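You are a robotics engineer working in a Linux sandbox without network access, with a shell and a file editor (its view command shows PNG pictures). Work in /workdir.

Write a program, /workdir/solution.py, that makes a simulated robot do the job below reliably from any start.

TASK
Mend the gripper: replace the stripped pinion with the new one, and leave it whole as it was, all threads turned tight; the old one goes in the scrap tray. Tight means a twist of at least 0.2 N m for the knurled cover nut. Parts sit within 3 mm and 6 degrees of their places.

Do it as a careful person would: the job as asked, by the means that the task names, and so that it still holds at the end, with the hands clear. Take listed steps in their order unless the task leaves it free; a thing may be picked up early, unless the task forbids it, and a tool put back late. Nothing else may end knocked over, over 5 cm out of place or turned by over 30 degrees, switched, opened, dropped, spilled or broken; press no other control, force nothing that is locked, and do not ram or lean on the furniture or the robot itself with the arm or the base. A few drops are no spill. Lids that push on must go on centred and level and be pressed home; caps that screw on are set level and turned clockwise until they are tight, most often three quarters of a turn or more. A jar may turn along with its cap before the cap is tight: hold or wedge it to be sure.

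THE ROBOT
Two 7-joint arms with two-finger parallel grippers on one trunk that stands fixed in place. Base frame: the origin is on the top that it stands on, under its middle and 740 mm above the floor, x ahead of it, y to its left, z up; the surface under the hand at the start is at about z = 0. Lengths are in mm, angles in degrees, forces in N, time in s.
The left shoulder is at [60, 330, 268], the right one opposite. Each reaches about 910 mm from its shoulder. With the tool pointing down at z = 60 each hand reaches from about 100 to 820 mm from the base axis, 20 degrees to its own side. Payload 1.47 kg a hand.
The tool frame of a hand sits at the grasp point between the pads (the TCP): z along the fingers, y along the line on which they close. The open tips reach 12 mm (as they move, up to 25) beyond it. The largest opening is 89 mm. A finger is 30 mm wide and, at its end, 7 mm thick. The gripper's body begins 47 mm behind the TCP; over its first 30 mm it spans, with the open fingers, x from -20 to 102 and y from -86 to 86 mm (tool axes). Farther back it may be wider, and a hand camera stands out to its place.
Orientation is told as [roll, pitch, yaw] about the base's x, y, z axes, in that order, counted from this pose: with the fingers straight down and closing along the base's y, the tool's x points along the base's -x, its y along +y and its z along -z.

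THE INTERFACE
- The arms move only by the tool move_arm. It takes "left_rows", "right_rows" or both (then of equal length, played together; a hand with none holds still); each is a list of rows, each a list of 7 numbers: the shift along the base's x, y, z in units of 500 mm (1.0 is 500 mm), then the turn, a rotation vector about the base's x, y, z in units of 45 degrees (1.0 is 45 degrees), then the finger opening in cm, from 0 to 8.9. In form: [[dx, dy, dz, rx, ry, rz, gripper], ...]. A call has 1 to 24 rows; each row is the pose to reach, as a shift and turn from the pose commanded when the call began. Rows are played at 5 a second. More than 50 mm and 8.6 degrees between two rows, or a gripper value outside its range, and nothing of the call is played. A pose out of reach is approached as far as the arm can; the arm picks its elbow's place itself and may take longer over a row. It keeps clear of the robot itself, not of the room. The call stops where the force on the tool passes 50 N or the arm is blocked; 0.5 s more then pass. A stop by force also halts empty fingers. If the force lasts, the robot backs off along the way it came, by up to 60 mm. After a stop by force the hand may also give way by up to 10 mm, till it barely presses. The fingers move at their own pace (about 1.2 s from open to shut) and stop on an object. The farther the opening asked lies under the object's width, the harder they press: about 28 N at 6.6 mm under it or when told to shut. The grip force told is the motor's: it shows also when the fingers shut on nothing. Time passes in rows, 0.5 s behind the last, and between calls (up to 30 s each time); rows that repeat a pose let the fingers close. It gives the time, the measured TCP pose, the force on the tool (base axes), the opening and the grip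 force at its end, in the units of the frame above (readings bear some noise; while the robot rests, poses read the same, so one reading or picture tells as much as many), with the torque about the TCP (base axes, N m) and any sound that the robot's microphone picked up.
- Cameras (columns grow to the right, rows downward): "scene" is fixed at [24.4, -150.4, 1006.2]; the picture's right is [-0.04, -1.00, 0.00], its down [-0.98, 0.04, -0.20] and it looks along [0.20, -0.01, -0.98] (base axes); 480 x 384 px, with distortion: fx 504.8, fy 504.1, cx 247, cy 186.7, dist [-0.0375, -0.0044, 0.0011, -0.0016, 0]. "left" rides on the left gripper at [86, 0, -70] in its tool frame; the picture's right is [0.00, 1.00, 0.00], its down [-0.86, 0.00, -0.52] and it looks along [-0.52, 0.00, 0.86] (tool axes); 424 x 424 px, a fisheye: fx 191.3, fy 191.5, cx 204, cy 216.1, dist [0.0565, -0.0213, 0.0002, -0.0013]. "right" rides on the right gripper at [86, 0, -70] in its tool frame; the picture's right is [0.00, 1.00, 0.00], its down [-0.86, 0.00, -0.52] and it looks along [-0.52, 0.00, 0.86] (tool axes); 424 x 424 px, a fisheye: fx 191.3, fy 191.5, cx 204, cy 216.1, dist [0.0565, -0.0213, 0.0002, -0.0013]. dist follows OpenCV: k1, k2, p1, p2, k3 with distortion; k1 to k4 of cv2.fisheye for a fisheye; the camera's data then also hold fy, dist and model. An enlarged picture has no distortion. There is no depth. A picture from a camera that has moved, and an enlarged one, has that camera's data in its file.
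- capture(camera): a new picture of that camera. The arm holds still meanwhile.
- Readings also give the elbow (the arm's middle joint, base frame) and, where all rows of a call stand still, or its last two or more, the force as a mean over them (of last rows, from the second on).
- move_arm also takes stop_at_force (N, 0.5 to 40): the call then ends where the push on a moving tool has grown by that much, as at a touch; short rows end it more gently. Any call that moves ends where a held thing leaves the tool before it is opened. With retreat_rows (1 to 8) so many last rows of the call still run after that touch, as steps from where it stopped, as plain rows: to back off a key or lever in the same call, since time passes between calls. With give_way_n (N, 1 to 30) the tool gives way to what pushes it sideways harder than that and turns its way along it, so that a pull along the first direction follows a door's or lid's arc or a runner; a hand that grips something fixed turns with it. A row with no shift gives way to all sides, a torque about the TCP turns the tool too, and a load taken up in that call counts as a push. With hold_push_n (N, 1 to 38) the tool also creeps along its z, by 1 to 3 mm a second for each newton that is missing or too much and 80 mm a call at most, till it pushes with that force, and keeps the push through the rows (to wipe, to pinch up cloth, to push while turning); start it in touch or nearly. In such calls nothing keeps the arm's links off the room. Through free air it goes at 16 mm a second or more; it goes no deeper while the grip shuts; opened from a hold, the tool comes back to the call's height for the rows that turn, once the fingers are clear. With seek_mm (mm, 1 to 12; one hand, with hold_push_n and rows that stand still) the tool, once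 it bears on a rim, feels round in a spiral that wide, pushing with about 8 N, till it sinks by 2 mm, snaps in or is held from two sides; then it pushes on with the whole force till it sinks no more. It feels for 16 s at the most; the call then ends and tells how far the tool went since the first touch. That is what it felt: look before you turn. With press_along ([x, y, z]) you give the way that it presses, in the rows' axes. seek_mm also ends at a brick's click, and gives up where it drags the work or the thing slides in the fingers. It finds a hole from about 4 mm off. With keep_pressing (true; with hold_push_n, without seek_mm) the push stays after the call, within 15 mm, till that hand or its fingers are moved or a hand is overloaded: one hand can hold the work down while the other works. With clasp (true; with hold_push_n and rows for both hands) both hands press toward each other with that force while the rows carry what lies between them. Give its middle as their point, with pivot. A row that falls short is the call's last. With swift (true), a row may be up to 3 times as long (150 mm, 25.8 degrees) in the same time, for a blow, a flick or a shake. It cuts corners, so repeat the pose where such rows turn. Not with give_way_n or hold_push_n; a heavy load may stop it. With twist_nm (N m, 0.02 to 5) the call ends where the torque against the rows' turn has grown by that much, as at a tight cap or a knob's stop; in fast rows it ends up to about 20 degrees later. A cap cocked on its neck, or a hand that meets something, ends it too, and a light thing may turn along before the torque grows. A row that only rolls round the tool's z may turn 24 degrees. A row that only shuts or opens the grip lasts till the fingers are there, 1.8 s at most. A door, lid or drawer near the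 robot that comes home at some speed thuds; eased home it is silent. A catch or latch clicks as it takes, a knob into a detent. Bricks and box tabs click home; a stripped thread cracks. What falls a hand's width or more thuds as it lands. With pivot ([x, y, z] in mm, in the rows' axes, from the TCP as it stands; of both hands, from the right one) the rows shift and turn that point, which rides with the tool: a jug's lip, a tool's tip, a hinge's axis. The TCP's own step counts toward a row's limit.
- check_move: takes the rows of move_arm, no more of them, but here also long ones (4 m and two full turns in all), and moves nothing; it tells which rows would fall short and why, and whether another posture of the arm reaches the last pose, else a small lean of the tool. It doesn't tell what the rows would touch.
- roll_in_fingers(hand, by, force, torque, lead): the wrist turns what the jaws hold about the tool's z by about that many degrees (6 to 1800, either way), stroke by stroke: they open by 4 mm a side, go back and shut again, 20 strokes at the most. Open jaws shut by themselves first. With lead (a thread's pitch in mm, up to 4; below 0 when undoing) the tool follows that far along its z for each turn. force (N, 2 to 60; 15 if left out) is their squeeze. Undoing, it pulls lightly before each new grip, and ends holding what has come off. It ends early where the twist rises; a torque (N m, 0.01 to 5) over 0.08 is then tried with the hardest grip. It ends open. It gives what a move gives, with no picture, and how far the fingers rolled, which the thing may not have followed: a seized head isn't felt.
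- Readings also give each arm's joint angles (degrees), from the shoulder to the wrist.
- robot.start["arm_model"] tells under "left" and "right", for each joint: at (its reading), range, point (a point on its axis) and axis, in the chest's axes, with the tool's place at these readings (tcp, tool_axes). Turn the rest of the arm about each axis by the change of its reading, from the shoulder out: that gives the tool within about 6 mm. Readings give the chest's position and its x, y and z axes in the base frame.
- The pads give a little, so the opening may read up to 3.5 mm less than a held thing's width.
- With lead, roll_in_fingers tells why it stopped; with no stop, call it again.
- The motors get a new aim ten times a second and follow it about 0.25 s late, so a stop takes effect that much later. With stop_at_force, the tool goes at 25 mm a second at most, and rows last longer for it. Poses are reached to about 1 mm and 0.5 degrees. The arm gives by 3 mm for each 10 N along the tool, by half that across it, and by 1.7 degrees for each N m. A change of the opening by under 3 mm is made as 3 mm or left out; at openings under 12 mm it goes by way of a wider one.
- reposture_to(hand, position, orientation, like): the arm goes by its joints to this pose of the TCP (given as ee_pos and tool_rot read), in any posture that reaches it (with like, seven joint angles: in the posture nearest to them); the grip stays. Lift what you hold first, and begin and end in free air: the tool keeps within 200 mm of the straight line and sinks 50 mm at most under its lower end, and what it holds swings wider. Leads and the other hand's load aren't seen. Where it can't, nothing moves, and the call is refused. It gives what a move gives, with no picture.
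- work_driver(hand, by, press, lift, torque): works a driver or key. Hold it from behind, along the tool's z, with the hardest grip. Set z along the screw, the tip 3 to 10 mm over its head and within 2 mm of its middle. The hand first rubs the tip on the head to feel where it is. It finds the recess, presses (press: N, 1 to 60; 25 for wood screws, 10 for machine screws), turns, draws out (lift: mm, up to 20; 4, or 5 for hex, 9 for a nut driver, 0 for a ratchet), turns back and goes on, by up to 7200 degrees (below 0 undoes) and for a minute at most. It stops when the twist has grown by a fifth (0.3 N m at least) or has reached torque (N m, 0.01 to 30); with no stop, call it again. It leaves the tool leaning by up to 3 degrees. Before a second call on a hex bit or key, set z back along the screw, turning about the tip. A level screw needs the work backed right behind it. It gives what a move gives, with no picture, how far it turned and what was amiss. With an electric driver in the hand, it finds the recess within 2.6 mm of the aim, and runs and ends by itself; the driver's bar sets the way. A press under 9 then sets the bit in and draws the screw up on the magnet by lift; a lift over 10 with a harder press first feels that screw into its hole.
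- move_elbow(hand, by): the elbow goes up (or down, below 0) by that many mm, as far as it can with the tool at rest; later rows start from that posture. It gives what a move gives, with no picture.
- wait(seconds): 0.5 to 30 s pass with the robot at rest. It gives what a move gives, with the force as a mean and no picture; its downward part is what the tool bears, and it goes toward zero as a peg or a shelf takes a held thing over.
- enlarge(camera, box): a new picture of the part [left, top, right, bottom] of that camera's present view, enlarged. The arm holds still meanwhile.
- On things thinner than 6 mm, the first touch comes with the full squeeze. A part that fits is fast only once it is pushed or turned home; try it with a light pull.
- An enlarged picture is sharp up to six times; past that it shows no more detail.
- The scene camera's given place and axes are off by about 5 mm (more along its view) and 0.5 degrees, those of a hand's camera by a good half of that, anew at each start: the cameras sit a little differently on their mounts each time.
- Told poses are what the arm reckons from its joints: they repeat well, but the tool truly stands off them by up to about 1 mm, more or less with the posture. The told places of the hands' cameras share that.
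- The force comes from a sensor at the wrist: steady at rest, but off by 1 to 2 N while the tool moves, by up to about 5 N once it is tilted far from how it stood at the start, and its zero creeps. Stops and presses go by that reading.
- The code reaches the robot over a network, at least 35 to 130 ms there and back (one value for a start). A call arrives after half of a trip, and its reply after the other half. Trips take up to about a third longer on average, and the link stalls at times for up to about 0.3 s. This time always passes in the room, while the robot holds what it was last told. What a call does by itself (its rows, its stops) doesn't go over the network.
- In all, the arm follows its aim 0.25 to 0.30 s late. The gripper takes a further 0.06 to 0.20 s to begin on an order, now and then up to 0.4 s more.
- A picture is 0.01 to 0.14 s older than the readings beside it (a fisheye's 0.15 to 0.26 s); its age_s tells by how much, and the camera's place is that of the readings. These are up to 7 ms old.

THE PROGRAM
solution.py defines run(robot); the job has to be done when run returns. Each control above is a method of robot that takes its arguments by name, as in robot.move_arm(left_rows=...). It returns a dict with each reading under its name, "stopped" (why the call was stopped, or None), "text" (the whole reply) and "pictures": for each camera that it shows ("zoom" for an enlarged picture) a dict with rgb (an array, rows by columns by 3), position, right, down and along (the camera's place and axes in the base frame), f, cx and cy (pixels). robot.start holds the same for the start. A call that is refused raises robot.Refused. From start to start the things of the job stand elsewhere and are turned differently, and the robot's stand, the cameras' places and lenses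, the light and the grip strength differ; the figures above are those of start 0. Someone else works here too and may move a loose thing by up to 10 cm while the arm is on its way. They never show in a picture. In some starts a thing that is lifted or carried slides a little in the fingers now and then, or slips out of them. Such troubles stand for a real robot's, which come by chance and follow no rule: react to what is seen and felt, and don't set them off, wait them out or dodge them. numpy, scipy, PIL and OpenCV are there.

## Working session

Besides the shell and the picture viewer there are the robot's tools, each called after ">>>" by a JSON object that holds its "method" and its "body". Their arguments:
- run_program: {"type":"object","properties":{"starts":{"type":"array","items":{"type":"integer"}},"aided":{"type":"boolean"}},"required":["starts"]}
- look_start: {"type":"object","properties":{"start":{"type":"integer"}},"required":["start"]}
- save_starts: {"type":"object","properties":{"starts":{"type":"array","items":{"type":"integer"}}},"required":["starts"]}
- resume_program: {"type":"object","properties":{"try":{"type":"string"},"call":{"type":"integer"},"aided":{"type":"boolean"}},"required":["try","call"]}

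Start 0 reads:
t: 0.0
left_ee_pos: [318.6, -35.9, 386.2]
left_tool_rot: [0.0, 0.0, 0.0]
left_contact_force: [0.0, 0.0, 0.0]
left_wrist_torque: [0.0, 0.0, 0.0]
left_width: 88.8
left_grasp_force: 0.1
left_joint angles: [48.6, -4.8, 5.8, 96.3, 0.5, 88.6, -125.6]
left_elbow: [74.1, 306.1, 564.1]
right_ee_pos: [454.4, -468.2, 338.7]
right_tool_rot: [0.0, -0.1, 0.1]
right_contact_force: [0.0, 0.0, 0.0]
right_wrist_torque: [0.0, 0.0, 0.0]
right_width: 88.8
right_grasp_force: 0.0
right_joint angles: [-68.1, -16.8, 41.7, 111.2, 11.2, 81.6, 150.7]
right_elbow: [75.0, -272.9, 559.9]
chest position: [-0.1, 0.1, 268.0]
chest axes: [[1.0, 0.0004, 0.0], [-0.0004, 1.0, 0.0], [0.0, 0.0, 1.0]]
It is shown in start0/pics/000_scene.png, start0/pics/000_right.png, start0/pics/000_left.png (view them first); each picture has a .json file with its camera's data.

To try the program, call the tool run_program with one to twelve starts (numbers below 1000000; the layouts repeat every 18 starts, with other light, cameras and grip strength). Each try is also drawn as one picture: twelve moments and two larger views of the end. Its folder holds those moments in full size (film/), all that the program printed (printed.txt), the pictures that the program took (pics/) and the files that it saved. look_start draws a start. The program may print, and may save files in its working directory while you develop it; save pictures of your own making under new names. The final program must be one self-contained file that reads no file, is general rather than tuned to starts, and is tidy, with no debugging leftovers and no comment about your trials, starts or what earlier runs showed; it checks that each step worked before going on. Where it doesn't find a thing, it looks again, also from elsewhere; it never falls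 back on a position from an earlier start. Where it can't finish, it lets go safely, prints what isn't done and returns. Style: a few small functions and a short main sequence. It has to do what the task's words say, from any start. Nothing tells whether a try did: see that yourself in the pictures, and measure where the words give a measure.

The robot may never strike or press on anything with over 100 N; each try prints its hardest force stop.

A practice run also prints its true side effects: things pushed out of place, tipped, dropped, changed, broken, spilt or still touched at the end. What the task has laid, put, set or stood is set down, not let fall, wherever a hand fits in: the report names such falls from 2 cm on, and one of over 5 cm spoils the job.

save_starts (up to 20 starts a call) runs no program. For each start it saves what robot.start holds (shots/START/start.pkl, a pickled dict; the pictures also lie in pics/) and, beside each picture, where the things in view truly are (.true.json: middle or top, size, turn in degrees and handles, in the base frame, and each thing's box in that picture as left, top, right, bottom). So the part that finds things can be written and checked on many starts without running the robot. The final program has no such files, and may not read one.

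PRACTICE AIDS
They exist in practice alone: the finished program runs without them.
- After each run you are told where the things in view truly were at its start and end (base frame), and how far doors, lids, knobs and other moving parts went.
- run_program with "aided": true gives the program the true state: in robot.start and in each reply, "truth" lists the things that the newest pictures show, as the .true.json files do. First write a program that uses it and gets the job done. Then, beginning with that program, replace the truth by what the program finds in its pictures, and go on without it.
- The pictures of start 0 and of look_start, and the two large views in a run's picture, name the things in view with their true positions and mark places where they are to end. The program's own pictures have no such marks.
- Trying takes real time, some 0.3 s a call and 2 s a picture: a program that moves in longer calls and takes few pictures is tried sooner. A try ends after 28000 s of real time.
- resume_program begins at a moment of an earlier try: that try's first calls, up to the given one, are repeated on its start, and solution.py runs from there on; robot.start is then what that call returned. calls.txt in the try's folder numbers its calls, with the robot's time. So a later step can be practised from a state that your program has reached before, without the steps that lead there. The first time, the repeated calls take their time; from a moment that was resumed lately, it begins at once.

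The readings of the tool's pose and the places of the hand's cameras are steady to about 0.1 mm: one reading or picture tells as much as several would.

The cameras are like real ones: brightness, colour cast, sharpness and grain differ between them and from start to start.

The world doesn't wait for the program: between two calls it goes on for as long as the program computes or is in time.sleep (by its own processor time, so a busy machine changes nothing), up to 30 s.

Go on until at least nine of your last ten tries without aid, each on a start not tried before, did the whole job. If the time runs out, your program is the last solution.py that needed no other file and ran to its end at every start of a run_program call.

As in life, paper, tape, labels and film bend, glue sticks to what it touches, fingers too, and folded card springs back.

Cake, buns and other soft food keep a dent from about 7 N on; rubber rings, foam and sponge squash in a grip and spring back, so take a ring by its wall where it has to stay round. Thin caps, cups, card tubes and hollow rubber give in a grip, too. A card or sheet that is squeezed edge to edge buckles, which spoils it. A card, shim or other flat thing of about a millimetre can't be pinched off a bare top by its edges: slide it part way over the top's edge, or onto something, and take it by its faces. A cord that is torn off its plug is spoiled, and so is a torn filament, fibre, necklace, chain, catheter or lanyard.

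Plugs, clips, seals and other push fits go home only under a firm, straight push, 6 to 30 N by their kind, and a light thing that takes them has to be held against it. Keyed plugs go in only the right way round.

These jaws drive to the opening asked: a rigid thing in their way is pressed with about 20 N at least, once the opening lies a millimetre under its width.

```bash
cd /workdir; ls -laR . | head -50; cat start0/pics/*.json; nproc; free -g; python3 -c "import cv2, scipy, numpy; print(cv2.__version__, scipy.__version__, numpy.__version__)"; pip list 2>/dev/null
```

```text
.:
total 16
drwxr-xr-x  4 agent agent 4096 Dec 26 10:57 .
drwxr-xr-x 22 root  root  4096 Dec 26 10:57 ..
drwxr-xr-x  2 agent agent 4096 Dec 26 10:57 pics
drwxr-xr-x  3 agent agent 4096 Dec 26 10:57 start0

./pics:
total 8
drwxr-xr-x 2 agent agent 4096 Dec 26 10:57 .
drwxr-xr-x 4 agent agent 4096 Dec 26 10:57 ..

./start0:
total 12
drwxr-xr-x 3 agent agent 4096 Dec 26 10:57 .
drwxr-xr-x 4 agent agent 4096 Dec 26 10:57 ..
drwxr-xr-x 2 agent agent 4096 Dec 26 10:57 pics

./start0/pics:
total 688
drwxr-xr-x 2 agent agent   4096 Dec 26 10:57 .
drwxr-xr-x 3 agent agent   4096 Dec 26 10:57 ..
-rw-r--r-- 1 agent agent    270 Jan  1  1970 000_left.json
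-rw-r--r-- 1 agent agent 229791 Jan  1  1970 000_left.png
-rw-r--r-- 1 agent agent    270 Jan  1  1970 000_right.json
-rw-r--r-- 1 agent agent 219981 Jan  1  1970 000_right.png
-rw-r--r-- 1 agent agent    277 Jan  1  1970 000_scene.json
-rw-r--r-- 1 agent agent 227866 Jan  1  1970 000_scene.png
{"position": [232.2, -35.8, 456.8], "right": [-0.0002, 1.0, 0.0013], "down": [0.8564, -0.0005, 0.5164], "along": [0.5164, 0.0012, -0.8564], "f": 191.3, "cx": 204.0, "cy": 216.1, "fy": 191.5, "dist": [0.0565, -0.0213, 0.0002, -0.0013], "model": "fisheye", "age_s": 0.256}{"position": [368.3, -469.0, 409.1], "right": [-0.0013, 1.0, 0.0008], "down": [0.8558, 0.0006, 0.5174], "along": [0.5174, 0.0014, -0.8558], "f": 191.3, "cx": 204.0, "cy": 216.1, "fy": 191.5, "dist": [0.0565, -0.0213, 0.0002, -0.0013], "model": "fisheye", "age_s": 0.176}{"position": [24.4, -150.4, 1006.2], "right": [-0.0421, -0.9991, 0.0], "down": [-0.9788, 0.0412, -0.2004], "along": [0.2003, -0.0084, -0.9797], "f": 504.8, "cx": 247.0, "cy": 186.7, "fy": 504.1, "dist": [-0.0375, -0.0044, 0.0011, -0.0016, 0], "model": "radial", "age_s": 0.084}2
               total        used        free      shared  buff/cache   available
Mem:               3           0           3           0           0           3
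Swap:              0           0           0
4.12.0 1.16.1 2.3.5
```

View /workdir/start0/pics/000_scene.png

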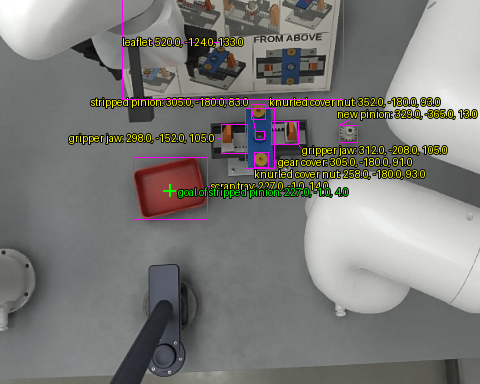

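View /workdir/start0/pics/000_right.png

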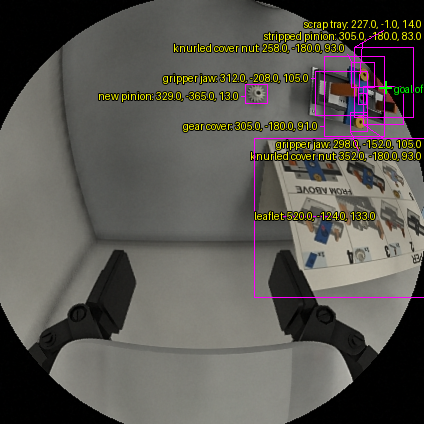

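View /workdir/start0/pics/000_left.png

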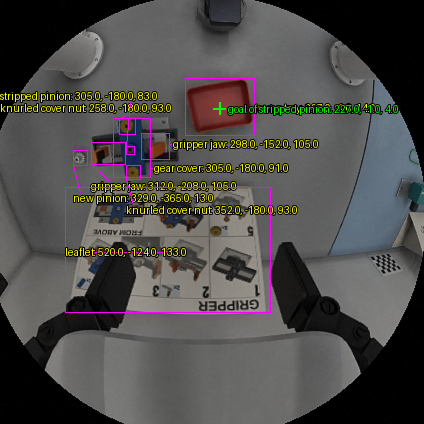

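>>> {"method": "save_starts", "body": {"starts": [0,1,2,3,4,5,6,7,8,9,10,11,12,13,14,15,16,17]}}

```text
shots/0: start.pkl, pics/000_scene.true.json, pics/000_right.true.json, pics/000_left.true.json
shots/1: start.pkl, pics/000_scene.true.json, pics/000_right.true.json, pics/000_left.true.json
shots/2: start.pkl, pics/000_scene.true.json, pics/000_right.true.json, pics/000_left.true.json
shots/3: start.pkl, pics/000_scene.true.json, pics/000_right.true.json, pics/000_left.true.json
shots/4: start.pkl, pics/000_scene.true.json, pics/000_right.true.json, pics/000_left.true.json
shots/5: start.pkl, pics/000_scene.true.json, pics/000_right.true.json, pics/000_left.true.json
shots/6: start.pkl, pics/000_scene.true.json, pics/000_right.true.json, pics/000_left.true.json
shots/7: start.pkl, pics/000_scene.true.json, pics/000_right.true.json, pics/000_left.true.json
shots/8: start.pkl, pics/000_scene.true.json, pics/000_right.true.json, pics/000_left.true.json
shots/9: start.pkl, pics/000_scene.true.json, pics/000_right.true.json, pics/000_left.true.json
shots/10: start.pkl, pics/000_scene.true.json, pics/000_right.true.json, pics/000_left.true.json
shots/11: start.pkl, pics/000_scene.true.json, pics/000_right.true.json, pics/000_left.true.json
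shots/12: start.pkl, pics/000_scene.true.json, pics/000_right.true.json, pics/000_left.true.json
shots/13: start.pkl, pics/000_scene.true.json, pics/000_right.true.json, pics/000_left.true.json
shots/14: start.pkl, pics/000_scene.true.json, pics/000_right.true.json, pics/000_left.true.json
shots/15: start.pkl, pics/000_scene.true.json, pics/000_right.true.json, pics/000_left.true.json
shots/16: start.pkl, pics/000_scene.true.json, pics/000_right.true.json, pics/000_left.true.json
shots/17: start.pkl, pics/000_scene.true.json, pics/000_right.true.json, pics/000_left.true.json
```

>>> {"method": "look_start", "body": {"start": 1}}

```text
t: 0.0
left_ee_pos: [341.3, 191.5, 338.2]
left_tool_rot: [0.0, 0.0, 0.0]
left_contact_force: [0.0, 0.0, 0.0]
left_wrist_torque: [0.0, 0.0, 0.0]
left_width: 88.8
left_grasp_force: 0.2
left_joint angles: [62.7, -36.8, -25.6, 127.6, -15.0, 86.6, -137.4]
left_elbow: [17.1, 463.0, 530.9]
right_ee_pos: [372.2, -120.3, 315.6]
right_tool_rot: [-0.1, -0.1, 0.2]
right_contact_force: [0.0, 0.0, 0.0]
right_wrist_torque: [0.0, 0.0, 0.0]
right_width: 88.8
right_grasp_force: 0.0
right_joint angles: [57.0, -21.5, -19.2, 122.5, -7.2, 77.9, -139.6]
right_elbow: [41.0, -390.8, 558.9]
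chest position: [-0.1, -0.2, 268.1]
chest axes: [[1.0, 0.0004, 0.0], [-0.0004, 1.0, 0.0], [0.0, 0.0, 1.0]]
pictures: runs/002_start1/pics/000_scene.png, runs/002_start1/pics/000_right.png, runs/002_start1/pics/000_left.png
```

```bash
cd /workdir; cat shots/0/pics/000_scene.true.json; echo; python3 -c "
import pickle
d=pickle.load(open('shots/0/start.pkl','rb'))
for k,v in d.items():
    if k=='pictures':
        for c,p in v.items(): print(c,{a:(b if a!='rgb' else b.shape) for a,b in p.items()})
    else: print(k,':',v)
"; ls shots/0 shots/0/pics
```

```text
{"time_s": 0.0, "things": [{"name": "gripper jaw", "centre": [298.0, -152.0, 105.0], "size": [88.0, 38.0, 70.0], "yaw": -90.0, "tilt": 0, "foot_top_z": [70.0, 140.0], "box": [221, 124, 247, 153]}, {"name": "gripper jaw", "centre": [312.0, -208.0, 105.0], "size": [88.0, 38.0, 70.0], "yaw": 90.0, "tilt": 0, "foot_top_z": [70.0, 140.0], "box": [271, 121, 298, 144]}, {"name": "new pinion", "centre": [329.0, -365.0, 13.0], "size": [36.0, 36.0, 26.0], "yaw": 102.0, "tilt": 0, "foot_top_z": [0.0, 26.0], "box": [339, 125, 357, 142]}, {"name": "gear cover", "centre": [305.0, -180.0, 91.0], "size": [48.0, 116.0, 20.0], "yaw": -90.0, "tilt": 0, "foot_top_z": [81.0, 101.0], "box": [245, 108, 274, 168]}, {"name": "knurled cover nut", "centre": [258.0, -180.0, 93.0], "size": [26.0, 26.0, 15.0], "yaw": -90.0, "tilt": 0, "foot_top_z": [86.0, 101.0], "box": [254, 152, 268, 167]}, {"name": "knurled cover nut", "centre": [352.0, -180.0, 93.0], "size": [26.0, 26.0, 15.0], "yaw": -90.0, "tilt": 0, "foot_top_z": [86.0, 101.0], "box": [251, 104, 265, 119]}, {"name": "stripped pinion", "centre": [305.0, -180.0, 83.0], "size": [36.0, 36.0, 26.0], "yaw": -90.0, "tilt": 0, "foot_top_z": [70.0, 96.0], "box": [255, 131, 264, 139]}, {"name": "scrap",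 "top": [227.0, -1.0, 4.0], "size": [116.0, 86.0], "yaw": -79.0}, {"name": "leaflet", "centre": [520.0, -124.0, 133.0], "size": [420.0, 193.0, 265.0], "yaw": -90.0, "tilt": 0, "foot_top_z": [0.0, 265.0], "box": [122, -13, 343, 99]}, {"name": "scrap tray", "centre": [227.0, -1.0, 14.0], "size": [130.0, 100.0, 28.0], "yaw": -79.0, "tilt": 0, "foot_top_z": [0.0, 28.0], "box": [133, 157, 207, 219]}]}
stopped : None
text : t: 0.0
left_ee_pos: [318.6, -35.9, 386.2]
left_tool_rot: [0.0, 0.0, 0.0]
left_contact_force: [0.0, 0.0, 0.0]
left_wrist_torque: [0.0, 0.0, 0.0]
left_width: 88.8
left_grasp_force: 0.1
left_joint angles: [48.6, -4.8, 5.8, 96.3, 0.5, 88.6, -125.6]
left_elbow: [74.1, 306.1, 564.1]
right_ee_pos: [454.4, -468.2, 338.7]
right_tool_rot: [0.0, -0.1, 0.1]
right_contact_force: [0.0, 0.0, 0.0]
right_wrist_torque: [0.0, 0.0, 0.0]
right_width: 88.8
right_grasp_force: 0.0
right_joint angles: [-68.1, -16.8, 41.7, 111.2, 11.2, 81.6, 150.7]
right_elbow: [75.0, -272.9, 559.9]
chest position: [-0.1, 0.1, 268.0]
chest axes: [[1.0, 0.0004, 0.0], [-0.0004, 1.0, 0.0], [0.0, 0.0, 1.0]]
t : 0.0
left_ee_pos : [318.6, -35.9, 386.2]
left_tool_rot : [0.0, 0.0, 0.0]
left_contact_force : [0.0, 0.0, 0.0]
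left_wrist_torque : [0.0, 0.0, 0.0]
left_width : 88.8
left_grasp_force : 0.1
left_joint angles : [48.6, -4.8, 5.8, 96.3, 0.5, 88.6, -125.6]
left_elbow : [74.1, 306.1, 564.1]
right_ee_pos : [454.4, -468.2, 338.7]
right_tool_rot : [0.0, -0.1, 0.1]
right_contact_force : [0.0, 0.0, 0.0]
right_wrist_torque : [0.0, 0.0, 0.0]
right_width : 88.8
right_grasp_force : 0.0
right_joint angles : [-68.1, -16.8, 41.7, 111.2, 11.2, 81.6, 150.7]
right_elbow : [75.0, -272.9, 559.9]
chest position : [-0.1, 0.1, 268.0]
chest axes : [[1.0, 0.0004, 0.0], [-0.0004, 1.0, 0.0], [0.0, 0.0, 1.0]]
scene {'position': array([  24.4, -150.4, 1006.2]), 'right': array([-0.0421, -0.9991,  0.    ]), 'down': array([-0.9788,  0.0412, -0.2004]), 'along': array([ 0.2003, -0.0084, -0.9797]), 'f': 504.8, 'cx': 247.0, 'cy': 186.7, 'fy': 504.1, 'dist': array([-0.0375, -0.0044,  0.0011, -0.0016,  0.    ]), 'model': 'radial', 'age_s': 0.084, 'rgb': (384, 480, 3)}
right {'position': array([ 368.3, -469. ,  409.1]), 'right': array([-1.3e-03,  1.0e+00,  8.0e-04]), 'down': array([8.558e-01, 6.000e-04, 5.174e-01]), 'along': array([ 0.5174,  0.0014, -0.8558]), 'f': 191.3, 'cx': 204.0, 'cy': 216.1, 'fy': 191.5, 'dist': array([ 0.0565, -0.0213,  0.0002, -0.0013]), 'model': 'fisheye', 'age_s': 0.176, 'rgb': (424, 424, 3)}
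left {'position': array([232.2, -35.8, 456.8]), 'right': array([-2.0e-04,  1.0e+00,  1.3e-03]), 'down': array([ 8.564e-01, -5.000e-04,  5.164e-01]), 'along': array([ 0.5164,  0.0012, -0.8564]), 'f': 191.3, 'cx': 204.0, 'cy': 216.1, 'fy': 191.5, 'dist': array([ 0.0565, -0.0213,  0.0002, -0.0013]), 'model': 'fisheye', 'age_s': 0.256, 'rgb': (424, 424, 3)}
arm_model : {'left': {'at': [48.57, -4.82, 5.82, 96.26, 0.48, 88.57, -125.63], 'range': [[-175.0, 175.0], [-116.0, 118.0], [-175.0, 175.0], [-3.0, 181.0], [-175.0, 175.0], [-95.0, 178.0], [-175.0, 175.0]], 'point': [[60.0, 330.0, 0.0], [60.0, 330.0, 0.0], [43.7, 348.4, 292.0], [74.2, 305.9, 296.4], [274.3, 25.7, 365.1], [274.3, 25.7, 365.1], [318.6, -36.1, 268.0]], 'axis': [[0.0, 0.0, -1.0], [0.7498, 0.6617, 0.0], [0.0556, -0.063, -0.9965], [0.8128, 0.5825, 0.0085], [-0.5825, 0.8124, 0.0256], [0.8127, 0.5827, 0.0001], [0.0003, -0.0006, 1.0]], 'slides': [False, False, False, False, False, False, False], 'tcp': [318.5, -36.0, 118.2], 'tool_axes': [[-1.0, -0.0002, 0.0003], [-0.0002, 1.0, 0.0006], [-0.0003, 0.0006, -1.0]]}, 'right': {'at': [-68.08, -16.78, 41.7, 111.18, 11.21, 81.61, 150.69], 'range': [[-175.0, 175.0], [-116.0, 118.0], [-175.0, 175.0], [-3.0, 181.0], [-175.0, 175.0], [-95.0, 178.0], [-175.0, 175.0]], 'point': [[60.0, -330.0, 0.0], [60.0, -330.0, 0.0], [28.4, -251.5, 280.6], [74.8, -273.3, 291.9], [387.5, -431.2, 317.5], [387.5, -431.2, 317.5], [453.9, -468.4, 220.6]], 'axis': [[0.0, 0.0, 1.0], [0.9277, 0.3733, 0.0], [-0.1078, 0.2678, 0.9574], [0.4549, 0.8696, -0.192], [0.8633, -0.4835, -0.1449], [0.4887, 0.8724, 0.0004], [0.001, -0.0002, -1.0]], 'slides': [False, False, False, False, False, False, False], 'tcp': [454.0, -468.4, 70.8], 'tool_axes': [[-1.0, -0.001, -0.001], [-0.001, 1.0, -0.0002], [0.001, -0.0002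, -1.0]]}}
shots/0:
pics
start.pkl

shots/0/pics:
000_left.json
000_left.png
000_left.true.json
000_right.json
000_right.png
000_right.true.json
000_scene.json
000_scene.png
000_scene.true.json
```

```bash
cd /workdir; mkdir -p dev; python3 -c "
import pickle, numpy as np, cv2
ims=[]
for s in range(18):
    d=pickle.load(open(f'shots/{s}/start.pkl','rb'))
    im=d['pictures']['scene']['rgb'][:,:,::-1].copy()
    cv2.putText(im,str(s),(5,25),0,0.9,(0,255,255),2)
    ims.append(im)
for k in range(2):
    cv2.imwrite(f'dev/scenes{k}.png',np.vstack([np.hstack(ims[k*9+r*3:k*9+r*3+3]) for r in range(3)]))
"
```

```text
(no output)
```

View /workdir/dev/scenes0.png

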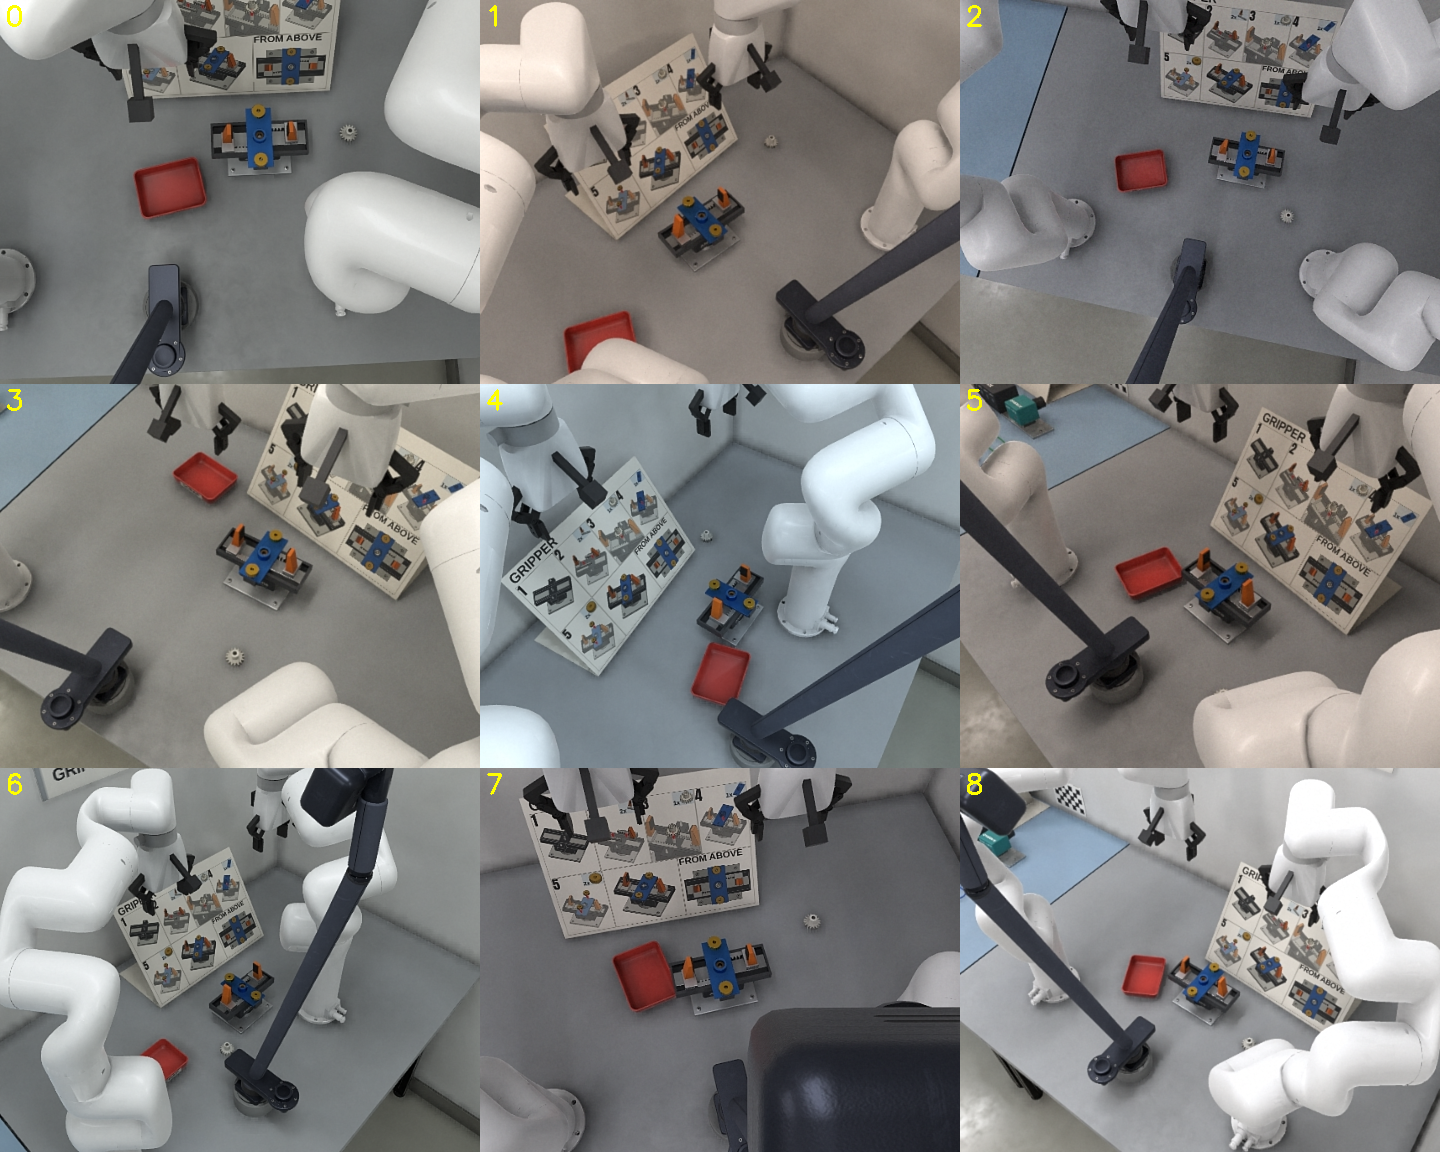

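View /workdir/dev/scenes1.png

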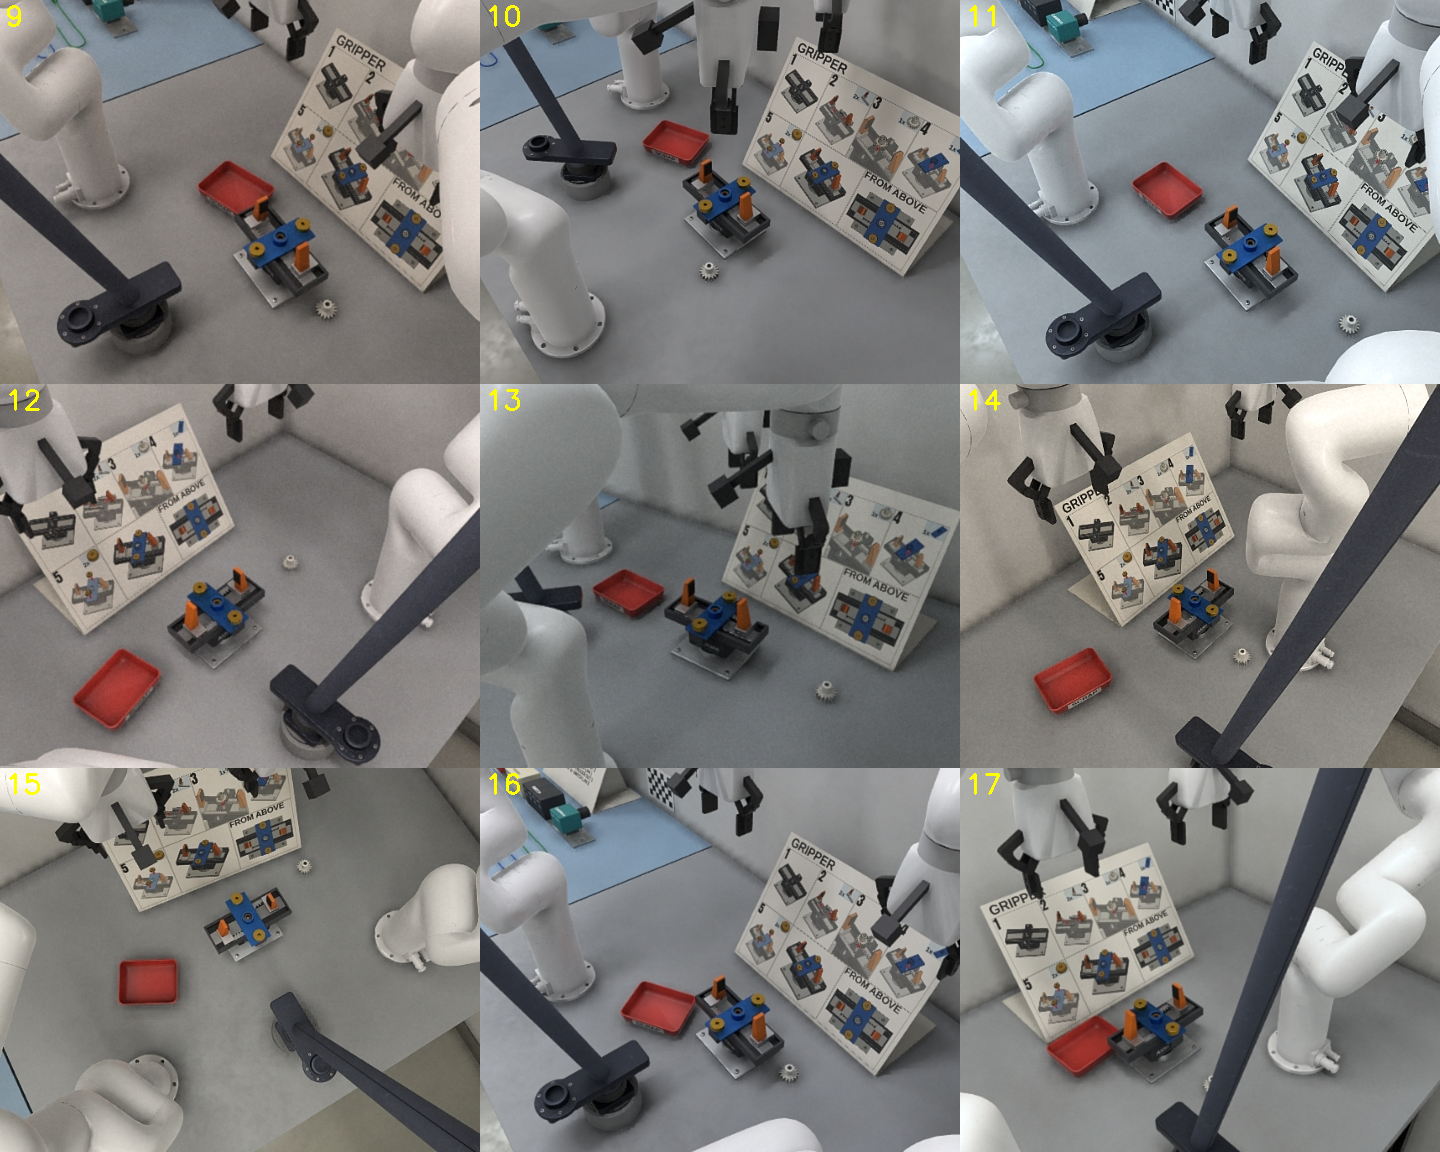

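```bash
cd /workdir; python3 -c "
import pickle, numpy as np, json
for s in range(18):
    d=pickle.load(open(f'shots/{s}/start.pkl','rb'))
    T={}
    for c in ['scene','left','right']:
        for t in json.load(open(f'shots/{s}/pics/000_{c}.true.json'))['things']:
            T[(t['name'],tuple(t.get('centre',t.get('top'))))]=t
    print('---',s,'L',d['left_ee_pos'],d['left_tool_rot'],'R',d['right_ee_pos'],d['right_tool_rot'], 'cam',d['pictures']['scene']['position'], d['pictures']['scene']['f'])
    print('   Lj',d['left_joint angles'],'Rj',d['right_joint angles'], d['chest position'], d['arm_model']['right']['point'][0])
    print('   ','; '.join(f\"{k[0][-10:]} {[int(x) for x in k[1]]} y{int(t['yaw'])}\" for k,t in sorted(T.items()) if k[0] not in ('scrap',)))
    print('    ', [t['size'] for k,t in sorted(T.items()) if k[0] in ('scrap tray','new pinion','gear cover','leaflet')])
"
```

```text
--- 0 L [318.6, -35.9, 386.2] [0.0, 0.0, 0.0] R [454.4, -468.2, 338.7] [0.0, -0.1, 0.1] cam [  24.4 -150.4 1006.2] 504.8
   Lj [48.6, -4.8, 5.8, 96.3, 0.5, 88.6, -125.6] Rj [-68.1, -16.8, 41.7, 111.2, 11.2, 81.6, 150.7] [-0.1, 0.1, 268.0] [60.0, -330.0, 0.0]
    gear cover [305, -180, 91] y-90; ripper jaw [298, -152, 105] y-90; ripper jaw [312, -208, 105] y90;  cover nut [258, -180, 93] y-90;  cover nut [352, -180, 93] y-90; leaflet [520, -124, 133] y-90; new pinion [329, -365, 13] y102; scrap tray [227, -1, 14] y-79; ped pinion [305, -180, 83] y-90
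     [[48.0, 116.0, 20.0], [420.0, 193.0, 265.0], [36.0, 36.0, 26.0], [130.0, 100.0, 28.0]]
--- 1 L [341.3, 191.5, 338.2] [0.0, 0.0, 0.0] R [372.2, -120.3, 315.6] [-0.1, -0.1, 0.2] cam [-164.4  350.7  930.6] 482.2
   Lj [62.7, -36.8, -25.6, 127.6, -15.0, 86.6, -137.4] Rj [57.0, -21.5, -19.2, 122.5, -7.2, 77.9, -139.6] [-0.1, -0.2, 268.1] [60.0, -330.0, 0.0]
    gear cover [305, 20, 91] y-90; ripper jaw [298, 48, 105] y-90; ripper jaw [312, -8, 105] y90;  cover nut [258, 20, 93] y-90;  cover nut [352, 20, 93] y-90; leaflet [554, -18, 133] y-80; new pinion [428, -300, 13] y108; scrap tray [232, 322, 14] y-111; ped pinion [305, 20, 83] y-90
     [[48.0, 116.0, 20.0], [420.0, 193.0, 265.0], [36.0, 36.0, 26.0], [130.0, 100.0, 28.0]]
--- 2 L [374.4, 114.1, 420.0] [0.0, 0.0, 0.0] R [343.0, -189.9, 338.9] [-0.2, 0.1, 0.0] cam [ 4.000e-01 -4.330e+01  9.949e+02] 383.0
   Lj [49.3, -16.4, -11.8, 101.7, -3.3, 94.4, -142.3] Rj [61.8, -35.9, -25.0, 127.1, -14.4, 86.5, -138.0] [-0.0, 0.1, 268.1] [60.0, -330.0, 0.0]
    gear cover [305, -80, 91] y-90; ripper jaw [298, -52, 105] y-90; ripper jaw [312, -108, 105] y90;  cover nut [258, -80, 93] y-90;  cover nut [352, -80, 93] y-90; leaflet [559, -22, 133] y-87; new pinion [189, -214, 13] y69; scrap tray [228, 182, 14] y-69; ped pinion [305, -80, 83] y-90
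     [[48.0, 116.0, 20.0], [420.0, 193.0, 265.0], [36.0, 36.0, 26.0], [130.0, 100.0, 28.0]]
--- 3 L [390.7, 30.9, 295.1] [0.0, -0.1, -0.1] R [290.6, -262.9, 422.6] [0.0, 0.0, 0.0] cam [-140.4 -381.5  905.7] 504.8
   Lj [36.9, -6.5, 4.9, 113.0, 0.5, 73.4, -138.4] Rj [64.0, -48.4, -22.7, 118.3, -17.6, 107.0, -136.8] [-0.0, -0.0, 268.0] [60.0, -330.0, 0.0]
    gear cover [355, -130, 91] y-90; ripper jaw [348, -102, 105] y-90; ripper jaw [362, -158, 105] y90;  cover nut [308, -130, 93] y-90;  cover nut [402, -130, 93] y-90; leaflet [586, -210, 133] y-103; new pinion [171, -173, 13] y30; scrap tray [521, 120, 14] y-101; ped pinion [355, -130, 83] y-90
     [[48.0, 116.0, 20.0], [420.0, 193.0, 265.0], [36.0, 36.0, 26.0], [130.0, 100.0, 28.0]]
--- 4 L [390.7, -26.6, 416.6] [0.0, 0.0, 0.0] R [374.4, -428.7, 377.7] [0.0, 0.0, 0.1] cam [-81.9 226.1 882.4] 417.3
   Lj [42.5, 4.7, 5.0, 80.2, -0.4, 95.1, -132.5] Rj [-59.5, -33.5, 28.8, 118.1, 15.4, 91.9, 145.6] [-0.0, -0.1, 268.1] [60.0, -330.0, 0.0]
    gear cover [205, -230, 91] y-90; ripper jaw [198, -202, 105] y-90; ripper jaw [212, -258, 105] y90;  cover nut [158, -230, 93] y-90;  cover nut [252, -230, 93] y-90; leaflet [480, -136, 133] y-85; new pinion [404, -409, 13] y-155; ped pinion [205, -230, 83] y-90
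     [[48.0, 116.0, 20.0], [420.0, 193.0, 265.0], [36.0, 36.0, 26.0]]
--- 5 L [364.2, 143.6, 315.6] [0.0, 0.0, 0.0] R [343.8, -187.5, 366.1] [0.0, -0.1, 0.1] cam [-179.  -430.8  790.7] 467.9
   Lj [53.9, -25.3, -18.0, 125.6, -7.7, 78.8, -141.0] Rj [61.9, -34.6, -24.1, 122.0, -13.4, 90.1, -138.4] [0.0, 0.1, 268.1] [60.0, -330.0, 0.0]
    gear cover [255, -30, 91] y-90; ripper jaw [248, -2, 105] y-90; ripper jaw [262, -58, 105] y90;  cover nut [208, -30, 93] y-90;  cover nut [302, -30, 93] y-90; leaflet [495, -43, 133] y-94; new pinion [112, -169, 13] y-113; scrap tray [204, 147, 14] y164; ped pinion [255, -30, 83] y-90
     [[48.0, 116.0, 20.0], [420.0, 193.0, 265.0], [36.0, 36.0, 26.0], [130.0, 100.0, 28.0]]
--- 6 L [315.7, -54.9, 396.1] [0.0, 0.0, 0.0] R [328.7, -421.2, 379.5] [0.0, 0.0, 0.0] cam [-408.   481.3 1071.8] 504.8
   Lj [45.3, -1.6, 10.8, 91.0, 0.3, 90.5, -123.8] Rj [-52.4, -40.2, 20.7, 123.6, 13.2, 94.6, 144.8] [0.1, -0.2, 268.1] [60.0, -330.0, 0.0]
    gear cover [205, -180, 91] y-90; ripper jaw [198, -152, 105] y-90; ripper jaw [212, -208, 105] y90;  cover nut [158, -180, 93] y-90;  cover nut [252, -180, 93] y-90; leaflet [464, -243, 133] y-91; new pinion [142, -54, 13] y-109; scrap tray [227, 104, 14] y-90; ped pinion [205, -180, 83] y-90
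     [[48.0, 116.0, 20.0], [420.0, 193.0, 265.0], [36.0, 36.0, 26.0], [130.0, 100.0, 28.0]]
--- 7 L [377.1, 105.6, 400.8] [0.1, 0.1, 0.0] R [356.0, -163.6, 340.4] [0.1, 0.0, 0.0] cam [-122.1   48.4  952.6] 504.8
   Lj [49.4, -16.0, -11.4, 104.6, -3.1, 91.1, -141.7] Rj [57.9, -29.6, -21.5, 123.9, -10.4, 83.9, -139.9] [-0.1, 0.0, 268.2] [60.0, -330.0, 0.0]
    gear cover [255, -30, 91] y-90; ripper jaw [248, -2, 105] y-90; ripper jaw [262, -58, 105] y90;  cover nut [208, -30, 93] y-90;  cover nut [302, -30, 93] y-90; leaflet [519, 53, 133] y-92; new pinion [348, -253, 13] y173; scrap tray [299, 114, 14] y-169; ped pinion [255, -30, 83] y-90
     [[48.0, 116.0, 20.0], [420.0, 193.0, 265.0], [36.0, 36.0, 26.0], [130.0, 100.0, 28.0]]
--- 8 L [368.4, 133.5, 371.6] [0.0, 0.0, 0.1] R [335.7, -201.6, 386.6] [0.0, 0.0, 0.1] cam [-353.6 -490.7 1128.3] 504.8
   Lj [40.5, -21.3, -6.3, 114.3, -2.3, 86.9, -145.1] Rj [64.0, -37.1, -24.9, 119.6, -14.8, 94.8, -137.6] [-0.1, 0.1, 268.1] [60.0, -330.0, 0.0]
    gear cover [255, -30, 91] y-90; ripper jaw [248, -2, 105] y-90; ripper jaw [262, -58, 105] y90;  cover nut [208, -30, 93] y-90;  cover nut [302, -30, 93] y-90; leaflet [456, -163, 133] y-93; new pinion [212, -203, 13] y27; scrap tray [214, 143, 14] y-152; ped pinion [255, -30, 83] y-90
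     [[48.0, 116.0, 20.0], [420.0, 193.0, 265.0], [36.0, 36.0, 26.0], [130.0, 100.0, 28.0]]
--- 9 L [361.0, 151.2, 345.8] [0.0, 0.0, 0.0] R [358.0, -157.6, 316.7] [-0.1, 0.0, 0.1] cam [ -66.7 -408.5  795. ] 504.8
   Lj [54.6, -26.4, -18.4, 121.4, -8.1, 83.9, -141.1] Rj [61.4, -29.5, -24.4, 127.2, -12.0, 80.3, -138.2] [-0.1, -0.2, 268.1] [60.0, -330.0, 0.0]
    gear cover [255, -30, 91] y-90; ripper jaw [248, -2, 105] y-90; ripper jaw [262, -58, 105] y90;  cover nut [208, -30, 93] y-90;  cover nut [302, -30, 93] y-90; leaflet [518, 5, 133] y-85; new pinion [275, -145, 13] y44; scrap tray [283, 156, 14] y-72; ped pinion [255, -30, 83] y-90
     [[48.0, 116.0, 20.0], [420.0, 193.0, 265.0], [36.0, 36.0, 26.0], [130.0, 100.0, 28.0]]
--- 10 L [462.0, 22.0, 384.8] [0.0, 0.0, 0.0] R [322.8, -222.0, 415.3] [0.0, 0.0, 0.0] cam [ 370.7 -724.1  797.8] 504.8
   Lj [23.5, 7.4, 15.5, 82.5, -2.0, 90.4, -141.2] Rj [67.3, -40.5, -25.6, 115.7, -16.7, 101.5, -136.1] [0.0, -0.0, 268.0] [60.0, -330.0, 0.0]
    gear cover [308, -88, 91] y-45; ripper jaw [283, -74, 105] y-45; ripper jaw [333, -103, 105] y135;  cover nut [274, -122, 93] y-45;  cover nut [341, -55, 93] y-45; leaflet [552, 27, 133] y-40; new pinion [289, -204, 13] y-40; ped pinion [308, -88, 83] y-45
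     [[48.0, 116.0, 20.0], [420.0, 193.0, 265.0], [36.0, 36.0, 26.0]]
--- 11 L [359.5, 155.0, 368.7] [0.0, 0.1, 0.1] R [362.9, -145.8, 382.3] [0.1, 0.1, 0.0] cam [-109.9 -388.4  817.7] 491.8
   Lj [62.9, -27.8, -24.0, 117.4, -10.9, 88.4, -138.3] Rj [57.3, -24.7, -19.5, 113.8, -7.9, 89.6, -140.5] [0.1, -0.3, 268.0] [60.0, -330.0, 0.0]
    gear cover [255, -30, 91] y-90; ripper jaw [248, -2, 105] y-90; ripper jaw [262, -58, 105] y90;  cover nut [208, -30, 93] y-90;  cover nut [302, -30, 93] y-90; leaflet [536, -12, 133] y-92; new pinion [329, -223, 13] y47; scrap tray [240, 222, 14] y-82; ped pinion [255, -30, 83] y-90
     [[48.0, 116.0, 20.0], [420.0, 193.0, 265.0], [36.0, 36.0, 26.0], [130.0, 100.0, 28.0]]
--- 12 L [363.2, 145.9, 361.7] [0.0, 0.0, 0.0] R [333.0, -206.7, 356.6] [0.0, 0.0, -0.1] cam [-174.4  326.6  803.1] 496.8
   Lj [54.0, -25.0, -17.4, 117.8, -7.3, 86.1, -141.4] Rj [62.8, -39.6, -25.3, 125.9, -15.8, 90.8, -137.3] [-0.0, -0.1, 267.9] [60.0, -330.0, 0.0]
    gear cover [255, -30, 91] y-90; ripper jaw [248, -2, 105] y-90; ripper jaw [262, -58, 105] y90;  cover nut [208, -30, 93] y-90;  cover nut [302, -30, 93] y-90; leaflet [538, -44, 133] y-88; new pinion [277, -258, 13] y-123; scrap tray [284, 184, 14] y-77; ped pinion [255, -30, 83] y-90
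     [[48.0, 116.0, 20.0], [420.0, 193.0, 265.0], [36.0, 36.0, 26.0], [130.0, 100.0, 28.0]]
--- 13 L [387.9, 55.2, 295.0] [0.0, 0.0, 0.0] R [381.7, -261.1, 323.0] [0.0, 0.2, -0.1] cam [ 186.5 -782.7  647.5] 504.8
   Lj [39.0, -9.9, 0.9, 116.5, 0.2, 73.4, -140.1] Rj [62.6, -38.7, -36.2, 127.4, -21.6, 86.0, -145.3] [0.2, 0.1, 268.0] [60.0, -330.0, 0.0]
    gear cover [308, -88, 91] y-45; ripper jaw [283, -74, 105] y-45; ripper jaw [333, -103, 105] y135;  cover nut [274, -122, 93] y-45;  cover nut [341, -55, 93] y-45; leaflet [562, 15, 133] y-54; new pinion [470, -236, 13] y134; scrap tray [155, 110, 14] y-49; ped pinion [308, -88, 83] y-45
     [[48.0, 116.0, 20.0], [420.0, 193.0, 265.0], [36.0, 36.0, 26.0], [130.0, 100.0, 28.0]]
--- 14 L [317.7, -43.1, 416.1] [0.0, 0.0, 0.0] R [338.2, -517.8, 355.5] [0.0, -0.1, 0.1] cam [-223.8  279.7  811.3] 472.0
   Lj [49.7, -2.3, 5.5, 88.5, 0.3, 93.8, -124.8] Rj [-55.5, -28.8, 15.9, 121.8, 7.6, 86.0, 137.9] [0.1, -0.0, 268.0] [60.0, -330.0, 0.0]
    gear cover [255, -230, 91] y-90; ripper jaw [248, -202, 105] y-90; ripper jaw [262, -258, 105] y90;  cover nut [208, -230, 93] y-90;  cover nut [302, -230, 93] y-90; leaflet [485, -335, 133] y-89; new pinion [129, -232, 13] y9; scrap tray [343, 35, 14] y-103; ped pinion [255, -230, 83] y-90
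     [[48.0, 116.0, 20.0], [420.0, 193.0, 265.0], [36.0, 36.0, 26.0], [130.0, 100.0, 28.0]]
--- 15 L [377.7, 103.2, 396.3] [0.0, -0.1, 0.0] R [362.8, -147.3, 377.4] [0.0, 0.0, 0.0] cam [ 11.1 114.1 984. ] 438.3
   Lj [63.4, -17.1, -22.5, 105.2, -6.5, 90.6, -138.3] Rj [57.4, -25.1, -19.7, 114.9, -8.2, 88.9, -140.4] [0.0, 0.1, 268.0] [60.0, -330.0, 0.0]
    gear cover [255, -30, 91] y-90; ripper jaw [248, -2, 105] y-90; ripper jaw [262, -58, 105] y90;  cover nut [208, -30, 93] y-90;  cover nut [302, -30, 93] y-90; leaflet [489, -49, 133] y-97; new pinion [321, -225, 13] y101; scrap tray [255, 227, 14] y-118; ped pinion [255, -30, 83] y-90
     [[48.0, 116.0, 20.0], [420.0, 193.0, 265.0], [36.0, 36.0, 26.0], [130.0, 100.0, 28.0]]
--- 16 L [363.6, 145.4, 378.2] [-0.1, -0.1, 0.1] R [393.2, -243.7, 335.7] [-0.1, 0.0, 0.2] cam [ -99.  -471.   798.6] 493.4
   Lj [66.3, -26.4, -26.0, 114.5, -11.2, 89.4, -137.1] Rj [75.8, -40.3, -42.5, 122.7, -26.0, 89.5, -139.0] [-0.1, -0.0, 268.2] [60.0, -330.0, 0.0]
    gear cover [255, -30, 91] y-90; ripper jaw [248, -2, 105] y-90; ripper jaw [262, -58, 105] y90;  cover nut [208, -30, 93] y-90;  cover nut [302, -30, 93] y-90; leaflet [504, -35, 133] y-90; new pinion [286, -144, 13] y-150; scrap tray [175, 126, 14] y-59; ped pinion [255, -30, 83] y-90
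     [[48.0, 116.0, 20.0], [420.0, 193.0, 265.0], [36.0, 36.0, 26.0], [130.0, 100.0, 28.0]]
--- 17 L [319.1, -28.8, 398.8] [0.0, 0.0, 0.1] R [280.3, -273.6, 418.8] [0.0, 0.0, 0.1] cam [-313.3  285.4  734.1] 504.8
   Lj [43.5, -5.4, 9.9, 94.7, 0.9, 90.6, -126.6] Rj [60.0, -50.4, -20.9, 120.4, -16.7, 107.3, -138.9] [-0.2, 0.1, 268.0] [60.0, -330.0, 0.0]
    gear cover [255, -130, 91] y-90; ripper jaw [248, -102, 105] y-90; ripper jaw [262, -158, 105] y90;  cover nut [208, -130, 93] y-90;  cover nut [302, -130, 93] y-90; leaflet [530, -189, 133] y-88; new pinion [116, -142, 13] y-38; scrap tray [355, -31, 14] y94; ped pinion [255, -130, 83] y-90
     [[48.0, 116.0, 20.0], [420.0, 193.0, 265.0], [36.0, 36.0, 26.0], [130.0, 100.0, 28.0]]
```

```bash
cd /workdir; cat > dev/lib0.py <<'EOF'
import pickle
import numpy as np
import cv2
from scipy.spatial.transform import Rotation as Rot

R0 = np.diag([-1.0, 1.0, -1.0])

class Arm:
    def __init__(self, robot, hand):
        self.robot, self.hand = robot, hand
        self.read(robot.start)
        self.p = self.pos.copy(); self.r = self.rot; self.g = min(8.9, self.width/10)
    def read(self, d):
        h = self.hand
        self.last = d
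        self.pos = np.array(d[h+'_ee_pos'], float)
        self.rot = Rot.from_euler('xyz', d[h+'_tool_rot'], degrees=True)
        self.width = d[h+'_width']; self.force = np.array(d[h+'_contact_force']); self.torque=np.array(d[h+'_wrist_torque'])
        self.joints = d[h+'_joint angles']
        return d
    def go(self, p=None, rpy=None, g=None, step=45, astep=8, hold=0, **kw):
        p = self.p if p is None else np.array(p, float)
        r = self.r if rpy is None else Rot.from_euler('xyz', rpy, degrees=True)
        g = self.g if g is None else g
        while True:
            dp = p - self.p; dr = (r*self.r.inv()).as_rotvec(degrees=True)
            n = max(1, int(np.ceil(max(np.linalg.norm(dp)/step, np.linalg.norm(dr)/astep))))
            m = min(n, 24-hold)
            rows = [list(dp*(i+1)/n/500)+list(dr*(i+1)/n/45)+[g] for i in range(m)]
            if m == n: rows += [rows[-1]]*hold
            d = self.read(self.robot.move_arm(**{self.hand+'_rows': [[float(x) for x in r_] for r_ in rows]}, **kw))
            self.p = self.p + dp*m/n; self.r = Rot.from_rotvec(dr*m/n, degrees=True)*self.r; self.g = g
            if d['stopped']:
                self.p = self.pos.copy(); self.r = self.rot
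                return d
            if m == n: return d

def save(name, pic):
    pickle.dump(pic, open(name+'.pkl','wb'))
    cv2.imwrite(name+'.png', pic['rgb'][:,:,::-1])

def project(c, P):
    P = np.atleast_2d(np.asarray(P, float)) - c['position']
    q = np.stack([P@c['right'], P@c['down'], P@c['along']], -1)
    fy = c.get('fy', c['f']); k = c.get('dist')
    if c.get('model') == 'fisheye':
        r = np.hypot(q[...,0], q[...,1]); t = np.arctan2(r, q[...,2])
        td = t*(1+k[0]*t**2+k[1]*t**4+k[2]*t**6+k[3]*t**8)
        x, y = q[...,0]*td/np.maximum(r,1e-9), q[...,1]*td/np.maximum(r,1e-9)
    else:
        x, y = q[...,0]/q[...,2], q[...,1]/q[...,2]
        if k is not None:
            r2 = x*x+y*y; s = 1+k[0]*r2+k[1]*r2**2+k[4]*r2**3
            x, y = x*s+2*k[2]*x*y+k[3]*(r2+2*x*x), y*s+k[2]*(r2+2*y*y)+2*k[3]*x*y
    return np.stack([c['cx']+c['f']*x, c['cy']+fy*y], -1)

def zoom(robot, cam, c, P, half):
    u, v = project(c, P)[0]
    return robot.enlarge(camera=cam, box=[int(u-half), int(v-half), int(u+half), int(v+half)])
EOF
cat dev/lib0.py > solution.py; cat >> solution.py <<'EOF'

def run(robot):
    d = robot.enlarge(camera='scene', box=[205,95,315,185]); save('z_scene', d['pictures']['zoom'])
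    print(d['text']); print({k:v for k,v in d['pictures']['zoom'].items() if k!='rgb'}, d['pictures']['zoom']['rgb'].shape)
    L = Arm(robot,'left'); R = Arm(robot,'right')
    d = L.go([300,200,386])
    print(d['text'], d['pictures'].keys())
    d = R.go([400,-124,340], [0,0,0])
    print(d['text'], d['pictures'].keys())
    c = robot.capture(camera='right')['pictures']['right']; save('leaf', c)
    for i,P in enumerate([[540,10,190],[540,-80,190],[540,-170,190],[540,-260,190],[470,10,70],[470,-124,70],[470,-260,70]]):
        z = zoom(robot,'right',c,P,45)['pictures']['zoom']; save(f'leaf{i}', z)
        print({k:v for k,v in z.items() if k!='rgb'}, z['rgb'].shape)
    d = R.go([370,-180,250], [0,0,0])
    c = robot.capture(camera='right')['pictures']['right']; save('top', c)
    z = zoom(robot,'right',c,[305,-180,91],90)['pictures']['zoom']; save('top_z', z)
    d = R.go([305,-180,170], [0,0,0])
    c = robot.capture(camera='right')['pictures']['right']; save('near', c)
    z = zoom(robot,'right',c,[305,-180,91],100)['pictures']['zoom']; save('near_z', z)
    z = zoom(robot,'right',c,[258,-180,91],40)['pictures']['zoom']; save('near_z2', z)
    z = zoom(robot,'right',c,[305,-180,91],40)['pictures']['zoom']; save('near_z3', z)
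    d = R.go([305,-365,170], [0,0,0])
    c = robot.capture(camera='right')['pictures']['right']; save('side', c)
    d = R.go([329,-365,60], [0,0,0])
    c = robot.capture(camera='right')['pictures']['right']; save('pin', c)
    z = zoom(robot,'right',c,[329,-365,13],40)['pictures']['zoom']; save('pin_z', z)
    d = R.go([390,-365,120], [0,0,0])
    c = robot.capture(camera='right')['pictures']['right']; save('pin2', c)
    z = zoom(robot,'right',c,[329,-365,13],40)['pictures']['zoom']; save('pin2_z', z)
    print(d['text'])
EOF
```

```text
(no output)
```

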